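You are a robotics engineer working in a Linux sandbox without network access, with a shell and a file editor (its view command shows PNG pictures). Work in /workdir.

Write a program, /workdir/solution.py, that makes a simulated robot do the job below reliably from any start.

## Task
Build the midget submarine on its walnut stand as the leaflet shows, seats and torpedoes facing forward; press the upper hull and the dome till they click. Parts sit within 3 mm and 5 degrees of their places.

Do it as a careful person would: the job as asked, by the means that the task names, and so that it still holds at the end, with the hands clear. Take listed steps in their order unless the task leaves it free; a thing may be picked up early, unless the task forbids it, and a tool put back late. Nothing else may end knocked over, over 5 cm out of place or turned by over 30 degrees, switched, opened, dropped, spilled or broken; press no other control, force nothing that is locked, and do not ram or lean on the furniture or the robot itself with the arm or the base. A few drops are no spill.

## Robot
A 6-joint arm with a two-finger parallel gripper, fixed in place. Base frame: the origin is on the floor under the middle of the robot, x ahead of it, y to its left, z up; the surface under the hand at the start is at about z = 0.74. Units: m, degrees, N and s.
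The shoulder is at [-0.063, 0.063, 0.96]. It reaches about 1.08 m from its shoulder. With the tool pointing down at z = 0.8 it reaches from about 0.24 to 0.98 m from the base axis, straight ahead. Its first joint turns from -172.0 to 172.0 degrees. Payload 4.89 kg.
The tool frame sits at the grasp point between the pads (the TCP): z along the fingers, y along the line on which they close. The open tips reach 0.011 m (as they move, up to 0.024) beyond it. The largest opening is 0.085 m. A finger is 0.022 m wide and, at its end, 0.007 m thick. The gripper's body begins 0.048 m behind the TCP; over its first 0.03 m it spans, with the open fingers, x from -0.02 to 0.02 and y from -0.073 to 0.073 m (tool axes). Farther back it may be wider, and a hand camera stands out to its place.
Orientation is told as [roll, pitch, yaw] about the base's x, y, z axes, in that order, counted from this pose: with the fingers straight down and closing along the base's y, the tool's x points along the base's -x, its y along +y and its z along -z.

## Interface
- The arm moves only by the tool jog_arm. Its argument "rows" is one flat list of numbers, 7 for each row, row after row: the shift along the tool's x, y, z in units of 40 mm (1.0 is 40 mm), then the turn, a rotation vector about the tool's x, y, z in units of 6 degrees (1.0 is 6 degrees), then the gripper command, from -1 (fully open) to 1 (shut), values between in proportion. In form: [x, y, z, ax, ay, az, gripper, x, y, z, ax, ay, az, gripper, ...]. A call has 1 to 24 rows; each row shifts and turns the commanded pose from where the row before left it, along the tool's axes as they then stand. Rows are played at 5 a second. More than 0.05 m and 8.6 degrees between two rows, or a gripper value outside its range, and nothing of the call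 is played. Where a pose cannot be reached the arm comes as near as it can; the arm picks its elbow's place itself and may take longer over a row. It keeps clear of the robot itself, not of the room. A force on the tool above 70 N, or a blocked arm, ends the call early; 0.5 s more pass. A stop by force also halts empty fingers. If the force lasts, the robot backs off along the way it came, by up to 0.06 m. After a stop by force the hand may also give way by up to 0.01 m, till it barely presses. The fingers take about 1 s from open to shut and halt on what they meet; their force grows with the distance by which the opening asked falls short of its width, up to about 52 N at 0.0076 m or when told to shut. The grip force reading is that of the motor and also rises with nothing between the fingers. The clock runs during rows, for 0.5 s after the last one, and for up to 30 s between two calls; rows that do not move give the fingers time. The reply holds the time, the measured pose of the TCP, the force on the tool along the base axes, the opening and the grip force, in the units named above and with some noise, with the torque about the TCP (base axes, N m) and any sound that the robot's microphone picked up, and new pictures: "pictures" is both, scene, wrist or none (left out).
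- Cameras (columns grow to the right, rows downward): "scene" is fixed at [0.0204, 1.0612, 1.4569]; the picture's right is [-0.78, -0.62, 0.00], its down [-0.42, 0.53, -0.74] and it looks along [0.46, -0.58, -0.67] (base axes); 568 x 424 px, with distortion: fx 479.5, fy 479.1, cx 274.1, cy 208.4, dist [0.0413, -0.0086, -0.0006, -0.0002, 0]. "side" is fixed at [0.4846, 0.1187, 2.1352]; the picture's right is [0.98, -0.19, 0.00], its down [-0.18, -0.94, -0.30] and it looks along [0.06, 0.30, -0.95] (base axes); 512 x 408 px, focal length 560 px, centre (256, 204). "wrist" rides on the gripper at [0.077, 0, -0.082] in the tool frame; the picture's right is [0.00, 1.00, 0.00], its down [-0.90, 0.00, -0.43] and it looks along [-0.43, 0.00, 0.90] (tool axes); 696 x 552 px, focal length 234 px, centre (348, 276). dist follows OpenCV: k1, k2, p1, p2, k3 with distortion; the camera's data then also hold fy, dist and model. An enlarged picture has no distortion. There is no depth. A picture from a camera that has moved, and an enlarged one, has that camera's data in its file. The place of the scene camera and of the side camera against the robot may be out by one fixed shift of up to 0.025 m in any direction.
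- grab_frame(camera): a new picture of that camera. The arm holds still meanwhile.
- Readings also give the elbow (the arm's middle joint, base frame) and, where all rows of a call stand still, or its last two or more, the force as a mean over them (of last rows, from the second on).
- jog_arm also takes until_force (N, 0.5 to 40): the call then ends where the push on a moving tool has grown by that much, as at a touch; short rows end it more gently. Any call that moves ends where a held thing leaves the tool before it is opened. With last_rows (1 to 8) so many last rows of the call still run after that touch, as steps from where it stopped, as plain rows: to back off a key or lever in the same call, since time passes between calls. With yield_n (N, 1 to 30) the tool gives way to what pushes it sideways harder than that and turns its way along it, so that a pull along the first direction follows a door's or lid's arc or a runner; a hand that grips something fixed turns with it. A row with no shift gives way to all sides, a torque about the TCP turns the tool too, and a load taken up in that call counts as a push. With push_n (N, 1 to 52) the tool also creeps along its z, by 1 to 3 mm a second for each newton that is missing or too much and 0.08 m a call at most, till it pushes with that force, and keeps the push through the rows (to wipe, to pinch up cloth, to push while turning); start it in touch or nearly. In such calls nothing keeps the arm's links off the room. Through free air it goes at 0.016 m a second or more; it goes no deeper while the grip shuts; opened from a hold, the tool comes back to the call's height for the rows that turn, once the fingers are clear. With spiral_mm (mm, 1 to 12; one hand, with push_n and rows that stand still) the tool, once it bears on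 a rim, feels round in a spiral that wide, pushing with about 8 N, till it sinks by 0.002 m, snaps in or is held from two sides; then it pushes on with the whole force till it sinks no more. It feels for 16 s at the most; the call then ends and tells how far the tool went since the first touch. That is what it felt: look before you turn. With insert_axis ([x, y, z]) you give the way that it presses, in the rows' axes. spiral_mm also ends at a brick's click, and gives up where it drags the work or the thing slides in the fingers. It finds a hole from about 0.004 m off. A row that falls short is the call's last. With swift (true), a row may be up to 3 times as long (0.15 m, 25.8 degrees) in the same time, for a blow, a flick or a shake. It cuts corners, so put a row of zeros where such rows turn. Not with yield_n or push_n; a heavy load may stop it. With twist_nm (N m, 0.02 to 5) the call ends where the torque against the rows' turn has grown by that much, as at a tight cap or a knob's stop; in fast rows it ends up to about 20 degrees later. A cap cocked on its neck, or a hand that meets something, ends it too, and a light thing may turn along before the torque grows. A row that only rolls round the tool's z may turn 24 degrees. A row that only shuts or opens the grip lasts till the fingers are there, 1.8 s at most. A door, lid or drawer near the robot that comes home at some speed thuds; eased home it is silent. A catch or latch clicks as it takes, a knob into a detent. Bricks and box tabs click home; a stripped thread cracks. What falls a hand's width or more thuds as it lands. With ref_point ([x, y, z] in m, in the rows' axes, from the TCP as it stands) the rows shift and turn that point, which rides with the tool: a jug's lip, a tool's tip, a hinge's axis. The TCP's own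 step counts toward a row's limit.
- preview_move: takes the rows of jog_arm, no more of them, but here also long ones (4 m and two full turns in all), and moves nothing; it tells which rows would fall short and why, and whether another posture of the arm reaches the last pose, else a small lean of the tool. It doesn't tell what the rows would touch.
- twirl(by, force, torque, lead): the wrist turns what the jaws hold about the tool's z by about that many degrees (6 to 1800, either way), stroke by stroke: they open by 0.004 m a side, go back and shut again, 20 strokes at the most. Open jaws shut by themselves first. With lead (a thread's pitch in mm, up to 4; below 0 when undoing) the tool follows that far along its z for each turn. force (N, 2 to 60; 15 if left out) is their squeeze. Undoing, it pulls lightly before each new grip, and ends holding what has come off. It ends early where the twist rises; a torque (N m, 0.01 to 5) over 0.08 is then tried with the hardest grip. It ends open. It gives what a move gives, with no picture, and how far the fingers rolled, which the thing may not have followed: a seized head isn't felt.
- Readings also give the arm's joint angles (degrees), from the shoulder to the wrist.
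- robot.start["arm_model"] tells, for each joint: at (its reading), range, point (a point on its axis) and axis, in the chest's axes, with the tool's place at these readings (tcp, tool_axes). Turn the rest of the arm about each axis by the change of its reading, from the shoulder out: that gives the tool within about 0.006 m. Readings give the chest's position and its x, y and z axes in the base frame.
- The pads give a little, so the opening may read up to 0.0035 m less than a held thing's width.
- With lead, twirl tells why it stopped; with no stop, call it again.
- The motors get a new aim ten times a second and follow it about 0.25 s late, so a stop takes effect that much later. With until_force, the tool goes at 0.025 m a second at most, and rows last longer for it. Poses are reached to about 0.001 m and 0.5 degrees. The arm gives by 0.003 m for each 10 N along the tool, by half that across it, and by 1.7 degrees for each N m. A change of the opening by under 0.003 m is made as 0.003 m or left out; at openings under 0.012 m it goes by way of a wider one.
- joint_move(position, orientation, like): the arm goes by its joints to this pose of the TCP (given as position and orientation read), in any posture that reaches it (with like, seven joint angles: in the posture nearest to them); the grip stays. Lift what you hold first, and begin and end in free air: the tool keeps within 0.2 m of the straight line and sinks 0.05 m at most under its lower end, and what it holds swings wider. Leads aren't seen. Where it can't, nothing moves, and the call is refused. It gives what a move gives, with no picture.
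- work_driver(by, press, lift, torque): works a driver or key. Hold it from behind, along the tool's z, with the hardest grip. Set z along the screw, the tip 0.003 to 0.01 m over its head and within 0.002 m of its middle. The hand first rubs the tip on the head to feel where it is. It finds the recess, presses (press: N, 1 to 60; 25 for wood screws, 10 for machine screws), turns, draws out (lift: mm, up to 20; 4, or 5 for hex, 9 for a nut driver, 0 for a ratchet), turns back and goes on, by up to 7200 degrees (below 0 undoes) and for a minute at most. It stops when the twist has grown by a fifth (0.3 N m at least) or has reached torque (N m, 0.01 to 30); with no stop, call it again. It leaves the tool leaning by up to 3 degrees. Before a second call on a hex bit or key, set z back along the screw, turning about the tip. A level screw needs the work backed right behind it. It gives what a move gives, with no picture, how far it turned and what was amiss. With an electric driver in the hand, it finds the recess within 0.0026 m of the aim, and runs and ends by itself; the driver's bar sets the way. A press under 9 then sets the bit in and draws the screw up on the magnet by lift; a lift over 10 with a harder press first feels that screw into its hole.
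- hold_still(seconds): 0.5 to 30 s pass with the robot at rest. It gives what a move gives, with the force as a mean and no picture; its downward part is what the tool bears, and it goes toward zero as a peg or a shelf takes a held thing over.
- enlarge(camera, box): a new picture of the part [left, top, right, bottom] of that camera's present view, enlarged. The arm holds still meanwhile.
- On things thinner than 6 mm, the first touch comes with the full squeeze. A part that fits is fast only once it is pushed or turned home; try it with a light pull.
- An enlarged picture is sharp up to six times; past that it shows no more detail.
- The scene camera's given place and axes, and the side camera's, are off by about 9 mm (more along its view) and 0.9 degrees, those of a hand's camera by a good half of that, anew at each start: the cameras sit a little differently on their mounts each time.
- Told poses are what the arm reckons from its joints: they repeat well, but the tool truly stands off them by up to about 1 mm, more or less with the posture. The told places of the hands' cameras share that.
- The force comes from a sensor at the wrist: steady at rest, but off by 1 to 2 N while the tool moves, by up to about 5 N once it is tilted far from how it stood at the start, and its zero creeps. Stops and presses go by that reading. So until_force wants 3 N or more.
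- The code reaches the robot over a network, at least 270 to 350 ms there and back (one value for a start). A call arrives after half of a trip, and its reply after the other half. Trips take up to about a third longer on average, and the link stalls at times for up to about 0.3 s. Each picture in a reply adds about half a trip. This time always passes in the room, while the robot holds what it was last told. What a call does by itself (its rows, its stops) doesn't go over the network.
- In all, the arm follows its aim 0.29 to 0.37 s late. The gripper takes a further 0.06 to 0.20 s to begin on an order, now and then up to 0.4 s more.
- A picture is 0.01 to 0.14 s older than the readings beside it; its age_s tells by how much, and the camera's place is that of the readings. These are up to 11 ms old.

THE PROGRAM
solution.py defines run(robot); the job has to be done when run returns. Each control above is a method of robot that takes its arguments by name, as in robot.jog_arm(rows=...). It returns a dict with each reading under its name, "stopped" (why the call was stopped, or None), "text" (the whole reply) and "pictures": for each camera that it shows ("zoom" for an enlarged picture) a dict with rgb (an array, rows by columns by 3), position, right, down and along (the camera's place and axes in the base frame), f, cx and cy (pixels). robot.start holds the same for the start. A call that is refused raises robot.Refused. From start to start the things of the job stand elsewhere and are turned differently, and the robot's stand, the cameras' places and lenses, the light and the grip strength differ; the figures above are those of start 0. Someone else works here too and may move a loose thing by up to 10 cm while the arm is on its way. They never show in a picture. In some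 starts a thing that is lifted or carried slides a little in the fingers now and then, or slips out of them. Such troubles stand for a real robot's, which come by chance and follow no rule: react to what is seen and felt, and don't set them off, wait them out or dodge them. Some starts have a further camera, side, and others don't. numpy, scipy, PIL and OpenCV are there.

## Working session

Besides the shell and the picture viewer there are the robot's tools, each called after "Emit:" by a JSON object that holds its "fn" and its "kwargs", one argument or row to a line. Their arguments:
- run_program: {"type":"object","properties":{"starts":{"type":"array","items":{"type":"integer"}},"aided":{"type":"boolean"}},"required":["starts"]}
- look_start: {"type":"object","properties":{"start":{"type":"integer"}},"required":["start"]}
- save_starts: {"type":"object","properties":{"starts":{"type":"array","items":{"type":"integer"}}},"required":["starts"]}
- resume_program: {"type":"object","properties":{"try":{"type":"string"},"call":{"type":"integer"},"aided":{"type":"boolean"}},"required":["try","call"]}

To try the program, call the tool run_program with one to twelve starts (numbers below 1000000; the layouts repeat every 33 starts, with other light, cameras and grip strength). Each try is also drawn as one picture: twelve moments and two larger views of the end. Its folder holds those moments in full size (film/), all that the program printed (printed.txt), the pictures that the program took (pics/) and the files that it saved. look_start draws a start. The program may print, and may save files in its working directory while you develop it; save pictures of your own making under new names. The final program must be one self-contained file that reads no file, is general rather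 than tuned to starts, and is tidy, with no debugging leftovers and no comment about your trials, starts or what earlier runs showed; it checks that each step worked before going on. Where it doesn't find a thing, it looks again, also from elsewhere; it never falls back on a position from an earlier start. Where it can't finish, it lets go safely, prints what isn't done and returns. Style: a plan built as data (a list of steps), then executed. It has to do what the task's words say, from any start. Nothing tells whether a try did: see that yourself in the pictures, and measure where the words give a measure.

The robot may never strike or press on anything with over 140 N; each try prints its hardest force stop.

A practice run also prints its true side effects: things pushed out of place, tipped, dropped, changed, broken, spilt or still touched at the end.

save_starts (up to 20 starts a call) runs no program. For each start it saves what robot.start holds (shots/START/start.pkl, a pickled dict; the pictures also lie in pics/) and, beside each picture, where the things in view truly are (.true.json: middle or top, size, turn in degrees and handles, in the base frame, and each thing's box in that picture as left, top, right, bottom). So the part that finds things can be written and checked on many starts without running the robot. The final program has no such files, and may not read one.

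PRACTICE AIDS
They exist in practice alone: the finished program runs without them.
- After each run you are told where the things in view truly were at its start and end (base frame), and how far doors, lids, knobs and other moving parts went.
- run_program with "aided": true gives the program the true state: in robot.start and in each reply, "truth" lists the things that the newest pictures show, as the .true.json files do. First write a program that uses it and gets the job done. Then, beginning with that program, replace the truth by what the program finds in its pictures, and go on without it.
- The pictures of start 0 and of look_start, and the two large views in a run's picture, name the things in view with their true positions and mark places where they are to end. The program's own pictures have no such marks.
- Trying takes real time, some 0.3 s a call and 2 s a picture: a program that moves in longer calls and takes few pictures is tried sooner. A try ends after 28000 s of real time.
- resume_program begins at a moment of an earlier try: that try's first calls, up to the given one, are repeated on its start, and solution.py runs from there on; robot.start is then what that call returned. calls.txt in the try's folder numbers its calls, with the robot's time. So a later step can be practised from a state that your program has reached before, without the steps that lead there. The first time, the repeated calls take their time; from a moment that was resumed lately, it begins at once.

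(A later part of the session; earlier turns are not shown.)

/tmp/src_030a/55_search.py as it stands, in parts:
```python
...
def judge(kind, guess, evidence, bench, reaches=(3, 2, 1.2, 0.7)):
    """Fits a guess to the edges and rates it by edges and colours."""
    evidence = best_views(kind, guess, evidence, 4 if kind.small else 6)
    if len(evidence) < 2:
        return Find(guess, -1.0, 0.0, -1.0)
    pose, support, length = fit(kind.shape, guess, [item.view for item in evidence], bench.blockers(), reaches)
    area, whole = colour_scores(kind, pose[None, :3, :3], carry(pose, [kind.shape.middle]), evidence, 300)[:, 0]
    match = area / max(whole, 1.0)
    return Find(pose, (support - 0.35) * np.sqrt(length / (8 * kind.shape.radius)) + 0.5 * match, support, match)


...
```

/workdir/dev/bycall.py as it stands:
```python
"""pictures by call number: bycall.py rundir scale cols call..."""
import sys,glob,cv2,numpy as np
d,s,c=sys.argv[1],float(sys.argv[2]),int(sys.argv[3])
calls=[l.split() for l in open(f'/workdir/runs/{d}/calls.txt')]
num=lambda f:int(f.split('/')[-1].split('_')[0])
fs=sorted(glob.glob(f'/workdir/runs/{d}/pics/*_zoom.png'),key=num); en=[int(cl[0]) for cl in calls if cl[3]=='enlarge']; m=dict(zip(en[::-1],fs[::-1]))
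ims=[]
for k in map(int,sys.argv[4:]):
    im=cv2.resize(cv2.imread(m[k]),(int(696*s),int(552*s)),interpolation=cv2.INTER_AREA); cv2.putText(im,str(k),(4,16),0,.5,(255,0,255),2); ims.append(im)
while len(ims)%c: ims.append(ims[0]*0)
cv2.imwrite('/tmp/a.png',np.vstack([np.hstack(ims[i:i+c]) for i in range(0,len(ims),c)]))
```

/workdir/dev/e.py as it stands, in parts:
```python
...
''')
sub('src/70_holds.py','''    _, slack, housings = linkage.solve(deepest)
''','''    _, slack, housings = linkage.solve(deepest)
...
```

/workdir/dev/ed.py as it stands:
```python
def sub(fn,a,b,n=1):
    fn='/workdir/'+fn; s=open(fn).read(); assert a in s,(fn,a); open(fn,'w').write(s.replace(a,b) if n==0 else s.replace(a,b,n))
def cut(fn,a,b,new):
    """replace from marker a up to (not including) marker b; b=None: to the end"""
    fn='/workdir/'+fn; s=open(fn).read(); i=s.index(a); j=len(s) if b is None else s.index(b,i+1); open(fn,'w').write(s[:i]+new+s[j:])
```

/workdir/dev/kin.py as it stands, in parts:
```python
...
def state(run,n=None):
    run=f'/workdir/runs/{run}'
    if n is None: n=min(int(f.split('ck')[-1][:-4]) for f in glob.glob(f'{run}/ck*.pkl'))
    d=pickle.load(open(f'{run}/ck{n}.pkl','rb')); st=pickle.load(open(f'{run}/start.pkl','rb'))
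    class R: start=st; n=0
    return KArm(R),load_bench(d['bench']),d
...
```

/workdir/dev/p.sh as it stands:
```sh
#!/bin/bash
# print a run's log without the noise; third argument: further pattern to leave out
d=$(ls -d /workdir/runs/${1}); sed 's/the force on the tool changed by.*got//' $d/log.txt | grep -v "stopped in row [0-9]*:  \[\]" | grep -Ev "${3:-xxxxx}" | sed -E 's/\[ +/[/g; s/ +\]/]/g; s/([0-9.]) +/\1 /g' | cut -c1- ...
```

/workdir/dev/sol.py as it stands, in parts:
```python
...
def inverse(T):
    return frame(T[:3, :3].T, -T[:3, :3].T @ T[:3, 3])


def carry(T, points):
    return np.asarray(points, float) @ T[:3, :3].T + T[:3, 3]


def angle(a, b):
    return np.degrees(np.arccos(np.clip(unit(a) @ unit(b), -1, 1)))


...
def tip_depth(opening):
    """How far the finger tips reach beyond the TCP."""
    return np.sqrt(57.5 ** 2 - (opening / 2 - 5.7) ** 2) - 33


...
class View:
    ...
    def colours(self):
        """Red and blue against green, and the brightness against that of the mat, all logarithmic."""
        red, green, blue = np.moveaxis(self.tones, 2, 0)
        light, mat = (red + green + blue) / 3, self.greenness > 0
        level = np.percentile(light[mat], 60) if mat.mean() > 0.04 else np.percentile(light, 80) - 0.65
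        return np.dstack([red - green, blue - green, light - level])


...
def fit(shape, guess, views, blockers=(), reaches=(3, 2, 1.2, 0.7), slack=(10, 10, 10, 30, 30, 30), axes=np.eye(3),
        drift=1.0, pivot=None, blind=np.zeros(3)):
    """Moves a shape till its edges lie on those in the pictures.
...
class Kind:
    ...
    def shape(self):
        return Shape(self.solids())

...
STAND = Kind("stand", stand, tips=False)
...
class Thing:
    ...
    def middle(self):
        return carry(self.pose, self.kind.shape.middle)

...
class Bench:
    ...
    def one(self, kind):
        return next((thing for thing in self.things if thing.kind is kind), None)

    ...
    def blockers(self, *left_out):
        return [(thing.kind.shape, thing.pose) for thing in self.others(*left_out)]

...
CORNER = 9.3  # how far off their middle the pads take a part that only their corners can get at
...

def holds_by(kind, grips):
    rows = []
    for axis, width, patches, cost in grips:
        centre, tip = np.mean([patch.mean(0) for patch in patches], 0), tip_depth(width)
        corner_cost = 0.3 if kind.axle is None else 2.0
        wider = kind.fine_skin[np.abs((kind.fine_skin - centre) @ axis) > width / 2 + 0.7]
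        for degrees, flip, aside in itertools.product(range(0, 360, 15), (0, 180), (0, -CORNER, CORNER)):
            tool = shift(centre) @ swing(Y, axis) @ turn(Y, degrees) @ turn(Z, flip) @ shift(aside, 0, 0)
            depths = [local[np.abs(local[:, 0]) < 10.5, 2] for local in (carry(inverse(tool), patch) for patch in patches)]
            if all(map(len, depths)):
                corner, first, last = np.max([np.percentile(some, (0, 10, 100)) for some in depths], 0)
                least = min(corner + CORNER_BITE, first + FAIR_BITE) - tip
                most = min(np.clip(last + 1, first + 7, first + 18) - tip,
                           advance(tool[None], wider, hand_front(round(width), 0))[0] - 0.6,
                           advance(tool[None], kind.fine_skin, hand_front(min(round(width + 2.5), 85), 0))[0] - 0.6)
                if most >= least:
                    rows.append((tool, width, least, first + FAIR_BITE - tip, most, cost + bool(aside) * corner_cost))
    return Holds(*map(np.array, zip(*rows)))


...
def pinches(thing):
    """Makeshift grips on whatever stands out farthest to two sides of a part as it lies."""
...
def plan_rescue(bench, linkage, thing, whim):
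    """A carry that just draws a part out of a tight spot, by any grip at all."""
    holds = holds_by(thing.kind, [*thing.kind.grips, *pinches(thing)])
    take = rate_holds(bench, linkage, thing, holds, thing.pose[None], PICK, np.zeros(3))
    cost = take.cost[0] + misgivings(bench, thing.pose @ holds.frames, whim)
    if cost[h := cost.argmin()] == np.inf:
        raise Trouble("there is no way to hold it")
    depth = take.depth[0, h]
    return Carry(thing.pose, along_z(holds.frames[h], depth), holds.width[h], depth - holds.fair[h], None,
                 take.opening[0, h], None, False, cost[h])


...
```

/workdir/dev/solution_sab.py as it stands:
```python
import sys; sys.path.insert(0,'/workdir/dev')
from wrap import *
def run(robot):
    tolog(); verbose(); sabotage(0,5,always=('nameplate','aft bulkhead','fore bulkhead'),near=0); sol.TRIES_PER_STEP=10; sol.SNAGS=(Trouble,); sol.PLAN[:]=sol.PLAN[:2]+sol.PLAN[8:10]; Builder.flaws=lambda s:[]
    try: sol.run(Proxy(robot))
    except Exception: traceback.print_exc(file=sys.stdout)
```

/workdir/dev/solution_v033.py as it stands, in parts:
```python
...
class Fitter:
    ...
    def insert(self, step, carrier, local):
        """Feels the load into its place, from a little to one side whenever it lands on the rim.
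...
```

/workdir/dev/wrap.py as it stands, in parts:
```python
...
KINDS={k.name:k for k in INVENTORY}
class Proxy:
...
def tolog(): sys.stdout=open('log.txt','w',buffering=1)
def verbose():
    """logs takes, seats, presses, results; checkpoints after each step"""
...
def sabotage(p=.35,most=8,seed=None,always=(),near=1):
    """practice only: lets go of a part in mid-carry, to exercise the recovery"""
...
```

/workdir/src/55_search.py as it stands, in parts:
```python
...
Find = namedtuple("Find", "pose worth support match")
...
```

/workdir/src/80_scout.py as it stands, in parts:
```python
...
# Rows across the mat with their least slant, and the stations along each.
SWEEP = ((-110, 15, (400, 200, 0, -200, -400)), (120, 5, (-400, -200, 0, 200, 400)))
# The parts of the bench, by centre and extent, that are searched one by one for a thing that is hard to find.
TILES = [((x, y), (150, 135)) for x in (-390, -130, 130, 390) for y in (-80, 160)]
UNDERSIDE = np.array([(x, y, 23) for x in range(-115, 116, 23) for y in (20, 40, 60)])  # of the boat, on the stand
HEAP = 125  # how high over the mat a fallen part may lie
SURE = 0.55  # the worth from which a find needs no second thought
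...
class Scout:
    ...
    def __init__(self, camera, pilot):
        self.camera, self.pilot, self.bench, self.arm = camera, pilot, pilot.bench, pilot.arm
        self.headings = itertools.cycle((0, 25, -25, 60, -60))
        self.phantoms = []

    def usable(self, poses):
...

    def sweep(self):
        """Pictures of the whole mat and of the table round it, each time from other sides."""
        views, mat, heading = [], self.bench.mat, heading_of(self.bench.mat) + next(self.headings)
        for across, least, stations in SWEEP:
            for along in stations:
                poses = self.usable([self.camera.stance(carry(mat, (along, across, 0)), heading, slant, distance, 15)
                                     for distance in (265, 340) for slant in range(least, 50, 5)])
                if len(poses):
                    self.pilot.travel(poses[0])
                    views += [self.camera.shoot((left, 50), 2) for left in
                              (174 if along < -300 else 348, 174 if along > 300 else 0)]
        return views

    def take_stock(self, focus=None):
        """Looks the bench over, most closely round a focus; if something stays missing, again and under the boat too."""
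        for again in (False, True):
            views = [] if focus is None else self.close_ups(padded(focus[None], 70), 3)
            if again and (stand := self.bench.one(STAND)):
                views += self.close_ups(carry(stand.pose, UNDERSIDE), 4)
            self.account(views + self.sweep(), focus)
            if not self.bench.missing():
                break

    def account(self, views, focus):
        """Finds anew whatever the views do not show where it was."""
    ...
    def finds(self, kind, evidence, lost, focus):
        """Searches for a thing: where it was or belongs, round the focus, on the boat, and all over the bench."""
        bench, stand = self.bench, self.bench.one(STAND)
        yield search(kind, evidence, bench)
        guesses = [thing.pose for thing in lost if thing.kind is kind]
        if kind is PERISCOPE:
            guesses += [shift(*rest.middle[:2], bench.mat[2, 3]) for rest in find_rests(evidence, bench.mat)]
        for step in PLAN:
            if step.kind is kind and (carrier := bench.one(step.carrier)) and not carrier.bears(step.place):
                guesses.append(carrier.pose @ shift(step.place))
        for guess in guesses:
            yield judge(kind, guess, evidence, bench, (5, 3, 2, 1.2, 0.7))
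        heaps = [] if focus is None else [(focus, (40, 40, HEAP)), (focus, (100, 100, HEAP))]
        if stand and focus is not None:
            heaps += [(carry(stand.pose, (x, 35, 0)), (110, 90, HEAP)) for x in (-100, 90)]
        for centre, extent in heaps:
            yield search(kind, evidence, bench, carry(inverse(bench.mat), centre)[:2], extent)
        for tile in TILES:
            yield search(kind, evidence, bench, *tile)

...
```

```bash
cd /workdir && python dev/bycall.py 035_start3345 0.55 2 490 493 495 497; sed -n '/^def colour_scores/,/^def search/p' src/55_search.py
```

```text
def colour_scores(kind, turns, middles, evidence, count):
    """For many poses: the area whose colours speak for the kind, and the whole area seen."""
    points, paints, areas = kind.looks
    table, totals = evidence_table(), np.zeros((3, len(turns)))
    for item in evidence:
        view = item.view
        reach = kind.shape.radius * view.f / np.linalg.norm(middles - view.eye, axis=1)
        rows = np.flatnonzero(view.shows(view.project(middles), -reach[:, None] / 2))
        if len(rows):
            sight = (((view.eye - middles[rows])[:, None] @ turns[rows])[:, 0] @ SIGHTS.T).argmax(1)
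            codes = item.at(points[sight, :count] @ turns[rows].transpose(0, 2, 1) + middles[rows, None])
            seen = (codes != UNSEEN).mean(1)
            totals[:, rows] += table[paints[sight, :count], codes].mean(1) * areas[sight], seen * areas[sight], seen
    return totals[:2] / np.maximum(totals[2], np.clip(len(evidence), 1, 2.5))


def climb(kind, turns, middles, evidence, bench, schedule):
    """Improves poses by trial: the schedule gives the size of the steps and how many poses go on.

    A pose is marked down where it floats or cuts into a known thing.
    """
    def rate(turns, middles, count):
        corners = (kind.outermost - kind.shape.middle) @ turns.transpose(0, 2, 1) + middles[:, None]
        lift = Z * np.maximum(ground_level(bench.mat, corners) - corners[..., 2], 0).max(1, keepdims=True)
        middles += lift
        gaps = bench.clearance(corners + lift[:, None], 6, *bench.fixtures).min(1)
        area, whole = colour_scores(kind, turns, middles, evidence, count)
        return area - whole * np.maximum(0.02 * gaps, 0.05 * (-1.5 - gaps)).clip(0)

    scores = rate(turns, middles, 50)
    for step, keep in schedule:
        order = np.argsort(-scores)[:20 * keep]
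        rivals = cdist(middles[order], middles[order]) < 0.8 * kind.shape.radius
        order = order[np.tril(rivals, -1).sum(1) < 0.6 * keep][:keep]
        tries = 1 + 900 // keep
        size = RANDOM.normal(size=(len(order), tries, 6)) * RANDOM.uniform(0.2, 1, (len(order), tries, 1)) * step
        size[:, 0] = 0
        size[:, ::1 + kind.tips, (2, 3, 4)] = 0
        size[..., 2] *= 0.6
        twists = Rotation.from_rotvec(size[..., 3:].reshape(-1, 3) * 1.5 / kind.shape.radius).as_matrix()
        turns = twists @ np.repeat(turns[order], tries, 0)
        middles = (middles[order, None] + size[..., :3]).reshape(-1, 3)
        scores = rate(turns, middles, int(np.clip(200 / step, 50, 300)))
        best = np.arange(len(order)) * tries + scores.reshape(-1, tries).argmax(1)
        turns, middles, scores = turns[best], middles[best], scores[best]
    poses = []
    for k in np.argsort(-scores):
        pose = frame(turns[k], middles[k]) @ shift(-kind.shape.middle)
        if not any(kind.same(pose, other, 0.3 * kind.shape.radius, 25) for other in poses):
            poses.append(pose)
    return poses


def scatter(kind, evidence, bench, centre, extent, count):
    """Random poses where the kind's colours show, within the extent about a centre on the mat.

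    They rest on the ground; if the extent has a height, they may also lie on the known things.
    """
    mat, pitch, heaped = bench.mat, 4.0, len(extent) > 2
    spans = [np.arange(middle - half, middle + half, pitch) for middle, half in zip(centre, extent)]
    cells = carry(mat, np.stack(np.meshgrid(*spans, np.arange(0, extent[2], 7.0) if heaped else [0]), -1).reshape(-1, 3))
    cells[:, 2] += ground_level(mat, cells) - mat[2, 3] + min(12, np.ptp(kind.outermost[:, 2]) * 0.7)
    if heaped:
        cells = cells[np.abs(bench.clearance(cells, 20) - 9) < 9]
    paints, shares = np.unique(kind.looks[1], return_counts=True)
    likeness = np.maximum(evidence_table()[paints[shares > 0.12 * shares.sum()]].max(0), 0)
    codes = np.array([item.at(cells) for item in evidence])
    chance = (likeness[codes].sum(0) / np.maximum((codes != UNSEEN).sum(0), 2 + heaped)) ** 3 + 1e-9
    spots = cells[RANDOM.choice(len(cells), count, p=chance / chance.sum())]
    turns = Rotation.from_rotvec(np.outer(RANDOM.uniform(0, 2 * np.pi, count), Z)).as_matrix()
    if kind.tips:
        downs, margins = map(np.array, zip(*kind.footings))
        rests = np.array([swing(down, -Z)[:3, :3] for down in (*downs, -Z)])
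        weights, askew = np.r_[margins / margins.sum(), 0.6], count // (2 if heaped else 6)
        turns = turns @ rests[RANDOM.choice(len(rests), count, p=weights / weights.sum())]
        turns[:askew] = Rotation.random(askew, RANDOM).as_matrix()
    inside = kind.looks[0].reshape(-1, 3)
    middles = spots - 0.8 * (turns @ inside[RANDOM.integers(len(inside), size=count), :, None])[..., 0]
    if not heaped:
        corners = (kind.outermost - kind.shape.middle) @ turns.transpose(0, 2, 1) + middles[:, None]
        middles[:, 2] -= (corners[..., 2] - ground_level(mat, corners)).min(1)
    return turns, middles


Find = namedtuple("Find", "pose worth support match")


def best_views(kind, pose, evidence, count):
    """The evidence that shows the most of a thing."""
    def gain(item):
        seen = item.at(carry(pose, kind.outermost)) != UNSEEN
        return seen.mean() ** 2 * item.view.f / np.linalg.norm(carry(pose, kind.shape.middle) - item.view.eye)

    return sorted((item for item in evidence if gain(item) > 0), key=gain, reverse=True)[:count]


def judge(kind, guess, evidence, bench, reaches=(3, 2, 1.2, 0.7)):
    """Fits a guess to the edges and rates it by edges and colours; a small thing must neither float nor cut into another."""
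    evidence = best_views(kind, guess, evidence, 4 if kind.small else 6)
    if len(evidence) < 2:
        return Find(guess, -1.0, 0.0, -1.0)
    pose, support, length = fit(kind.shape, guess, [item.view for item in evidence], bench.blockers(), reaches)
    area, whole = colour_scores(kind, pose[None, :3, :3], carry(pose, [kind.shape.middle]), evidence, 300)[:, 0]
    match = area / max(whole, 1.0)
    gap = bench.clearance(carry(pose, kind.coarse_skin), 25).min() if kind.small else 0
    worth = (support - 0.35) * np.sqrt(length / (8 * kind.shape.radius)) + 0.5 * match
    return Find(pose, worth - np.clip(max(0.03 * (gap - 8), 0.08 * (-3 - gap)), 0, 0.4), support, match)


def search(kind, evidence, bench, centre=(0, 45), extent=(540, 255)):
```

View /tmp/a.png

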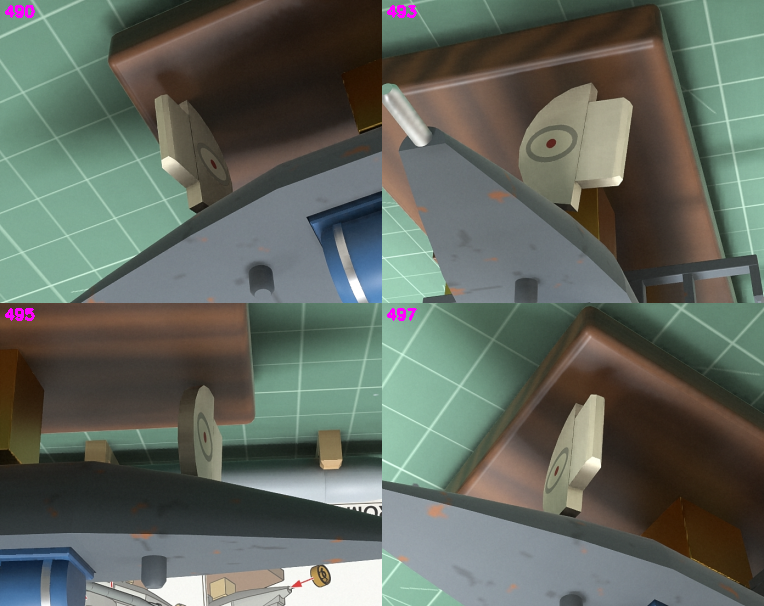

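```bash
cd /workdir && python - <<'E'
import cv2,numpy as np
ims=[cv2.imread(f) for f in ('runs/036_start3349/film/11_'+__import__('os').listdir('runs/036_start3349/film')[0][:0]+[f for f in sorted(__import__('os').listdir('runs/036_start3349/film'))][-1][3:],'start0/pics/000_side.png','start0/pics/000_scene.png')]
h=424; cv2.imwrite('/tmp/a.png',np.hstack([cv2.resize(i,(int(i.shape[1]*h/i.shape[0]),h)) for i in ims]))
E
grep -n "WALLS\|^MAT\|def ground_level" -A1 src/*.py | head -30; grep -n "def plausible" -A8 src/*.py
```

```text
src/20_kit.py:27:MAT = (380.0, 180.0, 10.0)  # half length, half width, thickness
src/20_kit.py:28:WALLS = (600.0, 545.0)  # how far the table goes from the mat's middle to the right and to the back
src/20_kit.py-29-GRID = 20.0
--
src/55_search.py:100:def ground_level(mat, points):
src/55_search.py-101-    """The height of the mat or of the table under each point."""
--
src/65_world.py:102:        walls = (WALLS - carry(inverse(self.mat), flat)[:, :2]).min(1, initial=limit)
src/65_world.py-103-        gaps = np.minimum(flat[:, 2] - ground_level(self.mat, flat), walls)
src/80_scout.py:308:def plausible(find):
src/80_scout.py-309-    return find.worth > 0.1
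src/80_scout.py-310-
src/80_scout.py-311-
src/80_scout.py-312-def convincing(find):
src/80_scout.py-313-    return find.worth > 0.15 and find.support > 0.4
```

View /tmp/a.png

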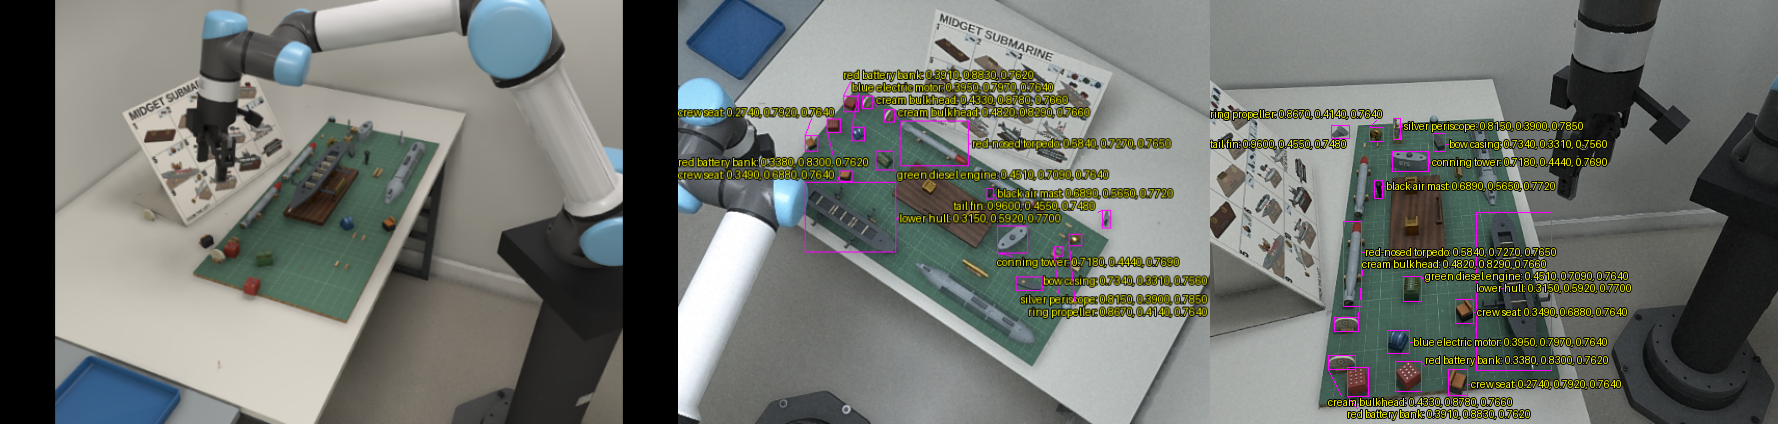

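```bash
cd /workdir/dev && cat > t27.py <<'E'
from kin import *
import sol
run,n=sys.argv[1].split(':'); arm,bench,d=state(run,int(n)); kind=KINDS[sys.argv[2]]
part=max([t for t in bench.things if t.kind is kind and not t.carrier],key=lambda t:t.middle[2])
print(carry(inverse(bench.one(STAND).pose),part.middle).round(),(inverse(bench.one(STAND).pose)@part.pose)[:3,:3].round(2))
t=time.process_time()
try:
    p=plan_rescue(bench,arm.linkage,part,0); T=part.pose@p.hold
    print('cost %.1f w %.1f open %d spare %.1f tilt %.0f'%(p.cost,p.width,p.opening,p.spare,angle(T[:3,2],-Z)),'tip',carry(p.hold,(0,0,tip_depth(p.width))).round(1))
except Trouble as e: print(e)
print(time.process_time()-t)
E
OMP_NUM_THREADS=1 python t27.py 035_start3345:554 bulkhead
python - <<'E'
from ed import *
sub('src/70_holds.py','def holds_by(kind, grips):','def holds_by(kind, grips, asides=(0, -CORNER, CORNER)):')
sub('src/70_holds.py','(0, 180), (0, -CORNER, CORNER)):','(0, 180), asides):')
sub('src/70_holds.py','cost + bool(aside) * corner_cost))','cost + abs(aside) / CORNER * corner_cost))')
sub('src/70_holds.py','holds = holds_by(thing.kind, [*thing.kind.grips, *pinches(thing)])','holds = holds_by(thing.kind, [*thing.kind.grips, *pinches(thing)], CORNER * np.arange(-2, 3))')
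E
../build.sh; OMP_NUM_THREADS=1 python t27.py 035_start3345:554 bulkhead
```

```text
[-110.   56.   37.] [[ 0.99  0.03  0.16]
 [ 0.16 -0.17 -0.97]
 [-0.    0.98 -0.17]]
there is no way to hold it
4.103476669
[-110.   56.   37.] [[ 0.99  0.03  0.16]
 [ 0.16 -0.17 -0.97]
 [-0.    0.98 -0.17]]
cost 1.8 w 4.3 open 14 spare 12.7 tilt 5 tip [ 0.  -8.8 -1.9]
4.26393719
```

```bash
cd /workdir/dev && python - <<'E'
from ed import *
f='src/80_scout.py'
sub(f,'''(120, 5, (-400, -200, 0, 200, 400)))
''','''(120, 5, (-400, -200, 0, 200, 400)))
OUTSKIRTS = ((300, 15, (450, 280, -280, -450, -620)), (100, 5, (-650,)), (-100, 5, (-650,)))
''')
sub(f,'TILES = [((x, y), (150, 135)) for x in (-390, -130, 130, 390) for y in (-80, 160)]\n',
'''TILES = [((x, y), (150, 135)) for x in (-390, -130, 130, 390) for y in (-80, 160)]
OUTER_TILES = [((x, 370), (170, 100)) for x in (-620, -300, 330)] + [((-650, y), (130, 135)) for y in (-80, 160)]
''')
sub(f,'''    def sweep(self):
        """Pictures of the whole mat and of the table round it, each time from other sides."""''','''    def sweep(self, rows):
        """Pictures of the mat and of the table round it, each time from other sides."""''')
sub(f,'for across, least, stations in SWEEP:','for across, least, stations in rows:')
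sub(f,'''        """Looks the bench over, most closely round a focus; if something stays missing, again and under the boat too."""''',
'''        """Looks the bench over, most closely round a focus.

        If something stays missing, it looks again, also under the boat and farther out on the table.
        """''')
sub(f,'self.account(views + self.sweep(), focus)','self.tiles = TILES + OUTER_TILES * again\n            self.account(views + self.sweep(SWEEP + OUTSKIRTS * again), focus)')
sub(f,'for tile in TILES:','for tile in self.tiles:')
sub(f,'        self.phantoms = []\n','        self.phantoms, self.tiles = [], TILES\n')
sub('src/55_search.py','''    if len(evidence) < 2:
        return Find(guess, -1.0, 0.0, -1.0)
    pose, support, length = fit(kind.shape, guess, [item.view for item in evidence], bench.blockers(), reaches)
''','''    if len(evidence) < 2:
        return Find(guess, -1.0, 0.0, -1.0)
    pose, support, length = fit(kind.shape, guess, [item.view for item in evidence], bench.blockers(), reaches)
    if any(thing.kind is kind and np.linalg.norm(thing.middle - carry(pose, kind.shape.middle)) < 4 for thing in bench.things):
        return Find(guess, -1.0, 0.0, -1.0)
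''')
sub('src/55_search.py','"""Fits a guess to the edges and rates it by edges and colours; a small thing must neither float nor cut into another."""',
'''"""Fits a guess to the edges and rates it by edges and colours.

    A thing that is on record already does not count, and a small one must neither float nor cut into another.
    """''')
E
../build.sh; grep -n "judge(" ../src/*.py; cat solution_dev.py; ls ../runs/036_start3349/ck* ../runs/036_start3349/acc* | xargs -n1 basename | tr '\n' ' '
```

```text
../src/55_search.py:286:def judge(kind, guess, evidence, bench, reaches=(3, 2, 1.2, 0.7)):
../src/55_search.py:309:    best = max((judge(kind, guess, evidence, bench) for guess in guesses[:6]), key=lambda find: find.worth)
../src/55_search.py:327:    return max([best] + [judge(kind, guess, evidence, bench) for guess in guesses], key=lambda find: find.worth)
../src/80_scout.py:93:            find = judge(thing.kind, thing.pose, evidence, bench.without(thing))
../src/80_scout.py:120:        find = judge(whole, stand.pose, evidence, bench)
../src/80_scout.py:138:            yield judge(kind, guess, evidence, bench, (5, 3, 2, 1.2, 0.7))
../src/80_scout.py:216:        find = judge(kind, thing.pose, evidence, bench)
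import sys; sys.path.insert(0,'/workdir/dev')
from wrap import *
RUN,CK,CALL='030_start3319',654,686
def run(robot):
    tolog(); verbose(); sol.TRIES_PER_STEP=8; sol.SNAGS=(Trouble,)
    try:
        if not RUN: return sol.run(Proxy(robot))
        robot,arm,cam,bench,done=restore(robot,RUN,CK); robot.n=CALL; arm.asked=arm.opening; scout=Scout(cam,Pilot(arm,bench)); scout.n_stock=1
        b=Builder(scout); b.surveyed=CK==CALL; b.done={k:bench.things[i] for k,i in (done or {}).items()}; b.clicks_before={k:-1 for k in b.done}
        b.focus=carry(bench.mat,(-80,80,20)); sol.PLAN[:]=sol.PLAN[:11]
        print('left',b.build()); b.retire()
    except Exception: traceback.print_exc(file=sys.stdout)
acc110.pkl acc229.pkl acc290.pkl acc358.pkl acc416.pkl acc473.pkl acc528.pkl acc54.pkl acc585.pkl acc640.pkl acc698.pkl acc755.pkl ck116.pkl ck145.pkl ck181.pkl ck318.pkl ck374.pkl ck432.pkl ck487.pkl ck544.pkl ck600.pkl ck61.pkl ck656.pkl ck714.pkl ck769.pkl 
```

```bash
cd /workdir && grep -n -A3 "DROP bulkhead" runs/036_start3349/log.txt | cut -c1-120; sed -e "s/RUN,CK,CALL=.*/RUN,CK,CALL='036_start3349',181,192/" -e "s/b.focus=carry(bench.mat,(-80,80,20)); sol.PLAN\[:\]=sol.PLAN\[:11\]/b.focus=carry(bench.mat,(-255,149,20)); sol.PLAN[:]=sol.PLAN[:2]+sol.PLAN[8:10]; sol.TRIES_PER_STEP=6/" dev/solution_dev.py > solution.py; cat solution.py
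```

```text
47:DROP bulkhead at [-255.  149.  116.] #191
48-   #192 jog_arm t=401.5 {} 8 [426.9 646.3 885.5] [0.3, -0.1, -44.9] F [-0.3, 0.6, 0.5] M [-0.08, -0.02, -0.02] op 0.0
49-   #192 ODD ['heard: thud'] ['heard']
50-aft bulkhead: it slipped out of the fingers
import sys; sys.path.insert(0,'/workdir/dev')
from wrap import *
RUN,CK,CALL='036_start3349',181,192
def run(robot):
    tolog(); verbose(); sol.TRIES_PER_STEP=8; sol.SNAGS=(Trouble,)
    try:
        if not RUN: return sol.run(Proxy(robot))
        robot,arm,cam,bench,done=restore(robot,RUN,CK); robot.n=CALL; arm.asked=arm.opening; scout=Scout(cam,Pilot(arm,bench)); scout.n_stock=1
        b=Builder(scout); b.surveyed=CK==CALL; b.done={k:bench.things[i] for k,i in (done or {}).items()}; b.clicks_before={k:-1 for k in b.done}
        b.focus=carry(bench.mat,(-255,149,20)); sol.PLAN[:]=sol.PLAN[:2]+sol.PLAN[8:10]; sol.TRIES_PER_STEP=6
        print('left',b.build()); b.retire()
    except Exception: traceback.print_exc(file=sys.stdout)
```

Emit:
{"fn": "resume_program", "kwargs": {
  "try": "036_start3349",
  "call": 192
}}

```text
start 3349: the program ran to its end; ended at 1915 s after 651 calls; force stops 0; side effects: none; picture: runs/037_start3349/film.png
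truly, at the start (base frame, m): lower hull middle [0.175, 0.559, 0.77], turned -43.0 degrees; blue electric motor middle [0.363, 0.421, 0.764], turned -79.0 degrees; green diesel engine middle [0.315, 0.642, 0.764], turned 81.0 degrees; cream bulkhead middle [0.412, 0.687, 0.766], turned -45.0 degrees; crew seat middle [0.322, 0.33, 0.764], turned 97.0 degrees; red battery bank middle [0.241, 0.692, 0.762], turned 139.0 degrees; cream bulkhead middle [0.362, 0.737, 0.766], turned -45.0 degrees; crew seat middle [0.441, 0.747, 0.751], turned 29.0 degrees; red battery bank middle [0.371, 0.701, 0.762], turned 50.0 degrees; conning tower middle [0.751, 0.191, 0.769], turned 132.0 degrees; silver periscope middle [0.744, 0.249, 0.785], turned -45.0 degrees; black air mast middle [0.602, 0.256, 0.772], turned 135.0 degrees; bow casing middle [0.675, 0.269, 0.756], turned 157.0 degrees; tail fin middle [0.672, 0.108, 0.767], turned 161.0 degrees; ring propeller middle [0.721, 0.31, 0.764], turned 0.0 degrees; red-nosed torpedo middle [0.513, 0.586, 0.765], turned -45.0 degrees
truly, at the end (base frame, m): lower hull middle [0.51, 0.437, 0.807], turned -45.0 degrees; blue electric motor middle [0.363, 0.421, 0.764], turned -79.0 degrees; green diesel engine middle [0.315, 0.642, 0.764], turned 81.0 degrees; cream bulkhead middle [0.547, 0.401, 0.825], turned -45.0 degrees; crew seat middle [0.322, 0.33, 0.764], turned 97.0 degrees; red battery bank middle [0.241, 0.692, 0.762], turned 139.0 degrees; cream bulkhead middle [0.506, 0.442, 0.825], turned -45.0 degrees; crew seat middle [0.441, 0.747, 0.751], turned 29.0 degrees; red battery bank middle [0.371, 0.701, 0.762], turned 50.0 degrees; conning tower middle [0.751, 0.191, 0.769], turned 132.0 degrees; silver periscope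 middle [0.744, 0.249, 0.785], turned -45.0 degrees; black air mast middle [0.602, 0.256, 0.772], turned 135.0 degrees; bow casing middle [0.675, 0.269, 0.756], turned 157.0 degrees; tail fin middle [0.672, 0.108, 0.767], turned 161.0 degrees; ring propeller middle [0.721, 0.31, 0.764], turned 0.0 degrees; red-nosed torpedo middle [0.513, 0.586, 0.765], turned -45.0 degrees
```

```bash
cd /workdir && cp dev/solution_v033.py solution.py; dev/p.sh 037_start3349 170 "^    (sight|align|square|load|held)|^  (in|press|seated|rocked|RESULT|force)" | head -70
```

```text
    seek bulkhead None
  stock taken t=485 cpu=23
    seek motor 0.89 [-102. -72. 15.] tilt 0
    seek bulkhead 0.18 [276. -208. 13.] tilt 19
    seek bulkhead 0.22 [152. -69. 17.] tilt 86
    seek bulkhead None
  stock taken t=691 cpu=109
    measure lower hull #331: t[0.07 -0.3 0.12] r[0.2 -0. 0.07] sup 0.72 len 2557
== checkpoint 331 before aft bulkhead t=733 cpu=113 mem=572
    measure bulkhead #335: t[-0.18 0.04 0.06] r[0.13 0.3 0.09] sup 0.77 len 110
TAKE bulkhead final 1 cost 0.3 w 39.0 open 49/45 tilt 0>0 tip [0. 0. 12.7] axis [0. 1. 0.] #335 t=744
== checkpoint 355 before fore bulkhead t=792 cpu=118 mem=572
fore bulkhead: the bulkhead is not in sight
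    seek bulkhead 0.41 [-114. 270. 6.] tilt 37
    seek bulkhead 0.18 [21. 60. 47.] tilt 14
    seek bulkhead 0.14 [-51. 58. 40.] tilt 13
    seek bulkhead 0.14 [-50. 47. 39.] tilt 161
  stock taken t=977 cpu=198
    measure lower hull #433: t[0.24 0.2 -0.14] r[-0.06 0.03 -0.09] sup 0.74 len 2399
== checkpoint 433 before fore bulkhead t=1011 cpu=201 mem=738
fore bulkhead: the bulkhead is not where it was
    seek propeller 0.74 [230. 102. 15.] tilt 2
    seek bulkhead None
  stock taken t=1128 cpu=226
    seek torpedo 0.68 [-112. 150. 15.] tilt 0
    seek bulkhead 0.13 [95. -211. 4.] tilt 2
    seek bulkhead None
  stock taken t=1264 cpu=284
    measure lower hull #561: t[-0.35 -0.21 0.04] r[0.04 -0.08 0.02] sup 0.72 len 2467
== checkpoint 561 before fore bulkhead t=1311 cpu=288 mem=738
fore bulkhead: the bulkhead is not in sight
    seek bulkhead None
  stock taken t=1406 cpu=312
    seek bulkhead None
  stock taken t=1555 cpu=348
    measure lower hull #686: t[0.15 0.04 0.05] r[0.03 0.01 0.03] sup 0.71 len 2493
== checkpoint 686 before fore bulkhead t=1575 cpu=352 mem=738
fore bulkhead: the bulkhead is not in sight
    seek bulkhead None
  stock taken t=1669 cpu=375
    seek torpedo 0.62 [112. 150. 15.] tilt 0
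    seek bulkhead 0.66 [-255. 388. 6.] tilt 10
  stock taken t=1805 cpu=409
    measure lower hull #806: t[-0.15 -0.03 -0.17] r[-0.06 0.02 0.06] sup 0.76 len 2404
== checkpoint 806 before fore bulkhead t=1825 cpu=413 mem=738
    measure bulkhead #814: t[-0. 0. -0.] r[-0.01 0. 0.] sup 0.79 len 152
TAKE bulkhead final 1 cost 5.1 w 4.3 open 14/10 tilt 30>29 tip [0. -2. 18.5] axis [-1. -0. -0.] #814 t=1845
    measure lower hull #842: t[-0.03 0.03 0.15] r[-0.06 0.09 0.04] sup 0.74 len 2287
left []
```

```bash
cd /workdir && cat > solution.py <<'E'
import sys; sys.path.insert(0,'/workdir/dev')
from wrap import *
def run(robot):
    tolog(); verbose(); sabotage(.22,5,near=.12); sol.TRIES_PER_STEP=8; sol.SNAGS=(Trouble,)
    try: sol.run(Proxy(robot))
    except Exception: traceback.print_exc(file=sys.stdout)
E
cp solution.py dev/solution_sab.py
```

```text
(no output)
```

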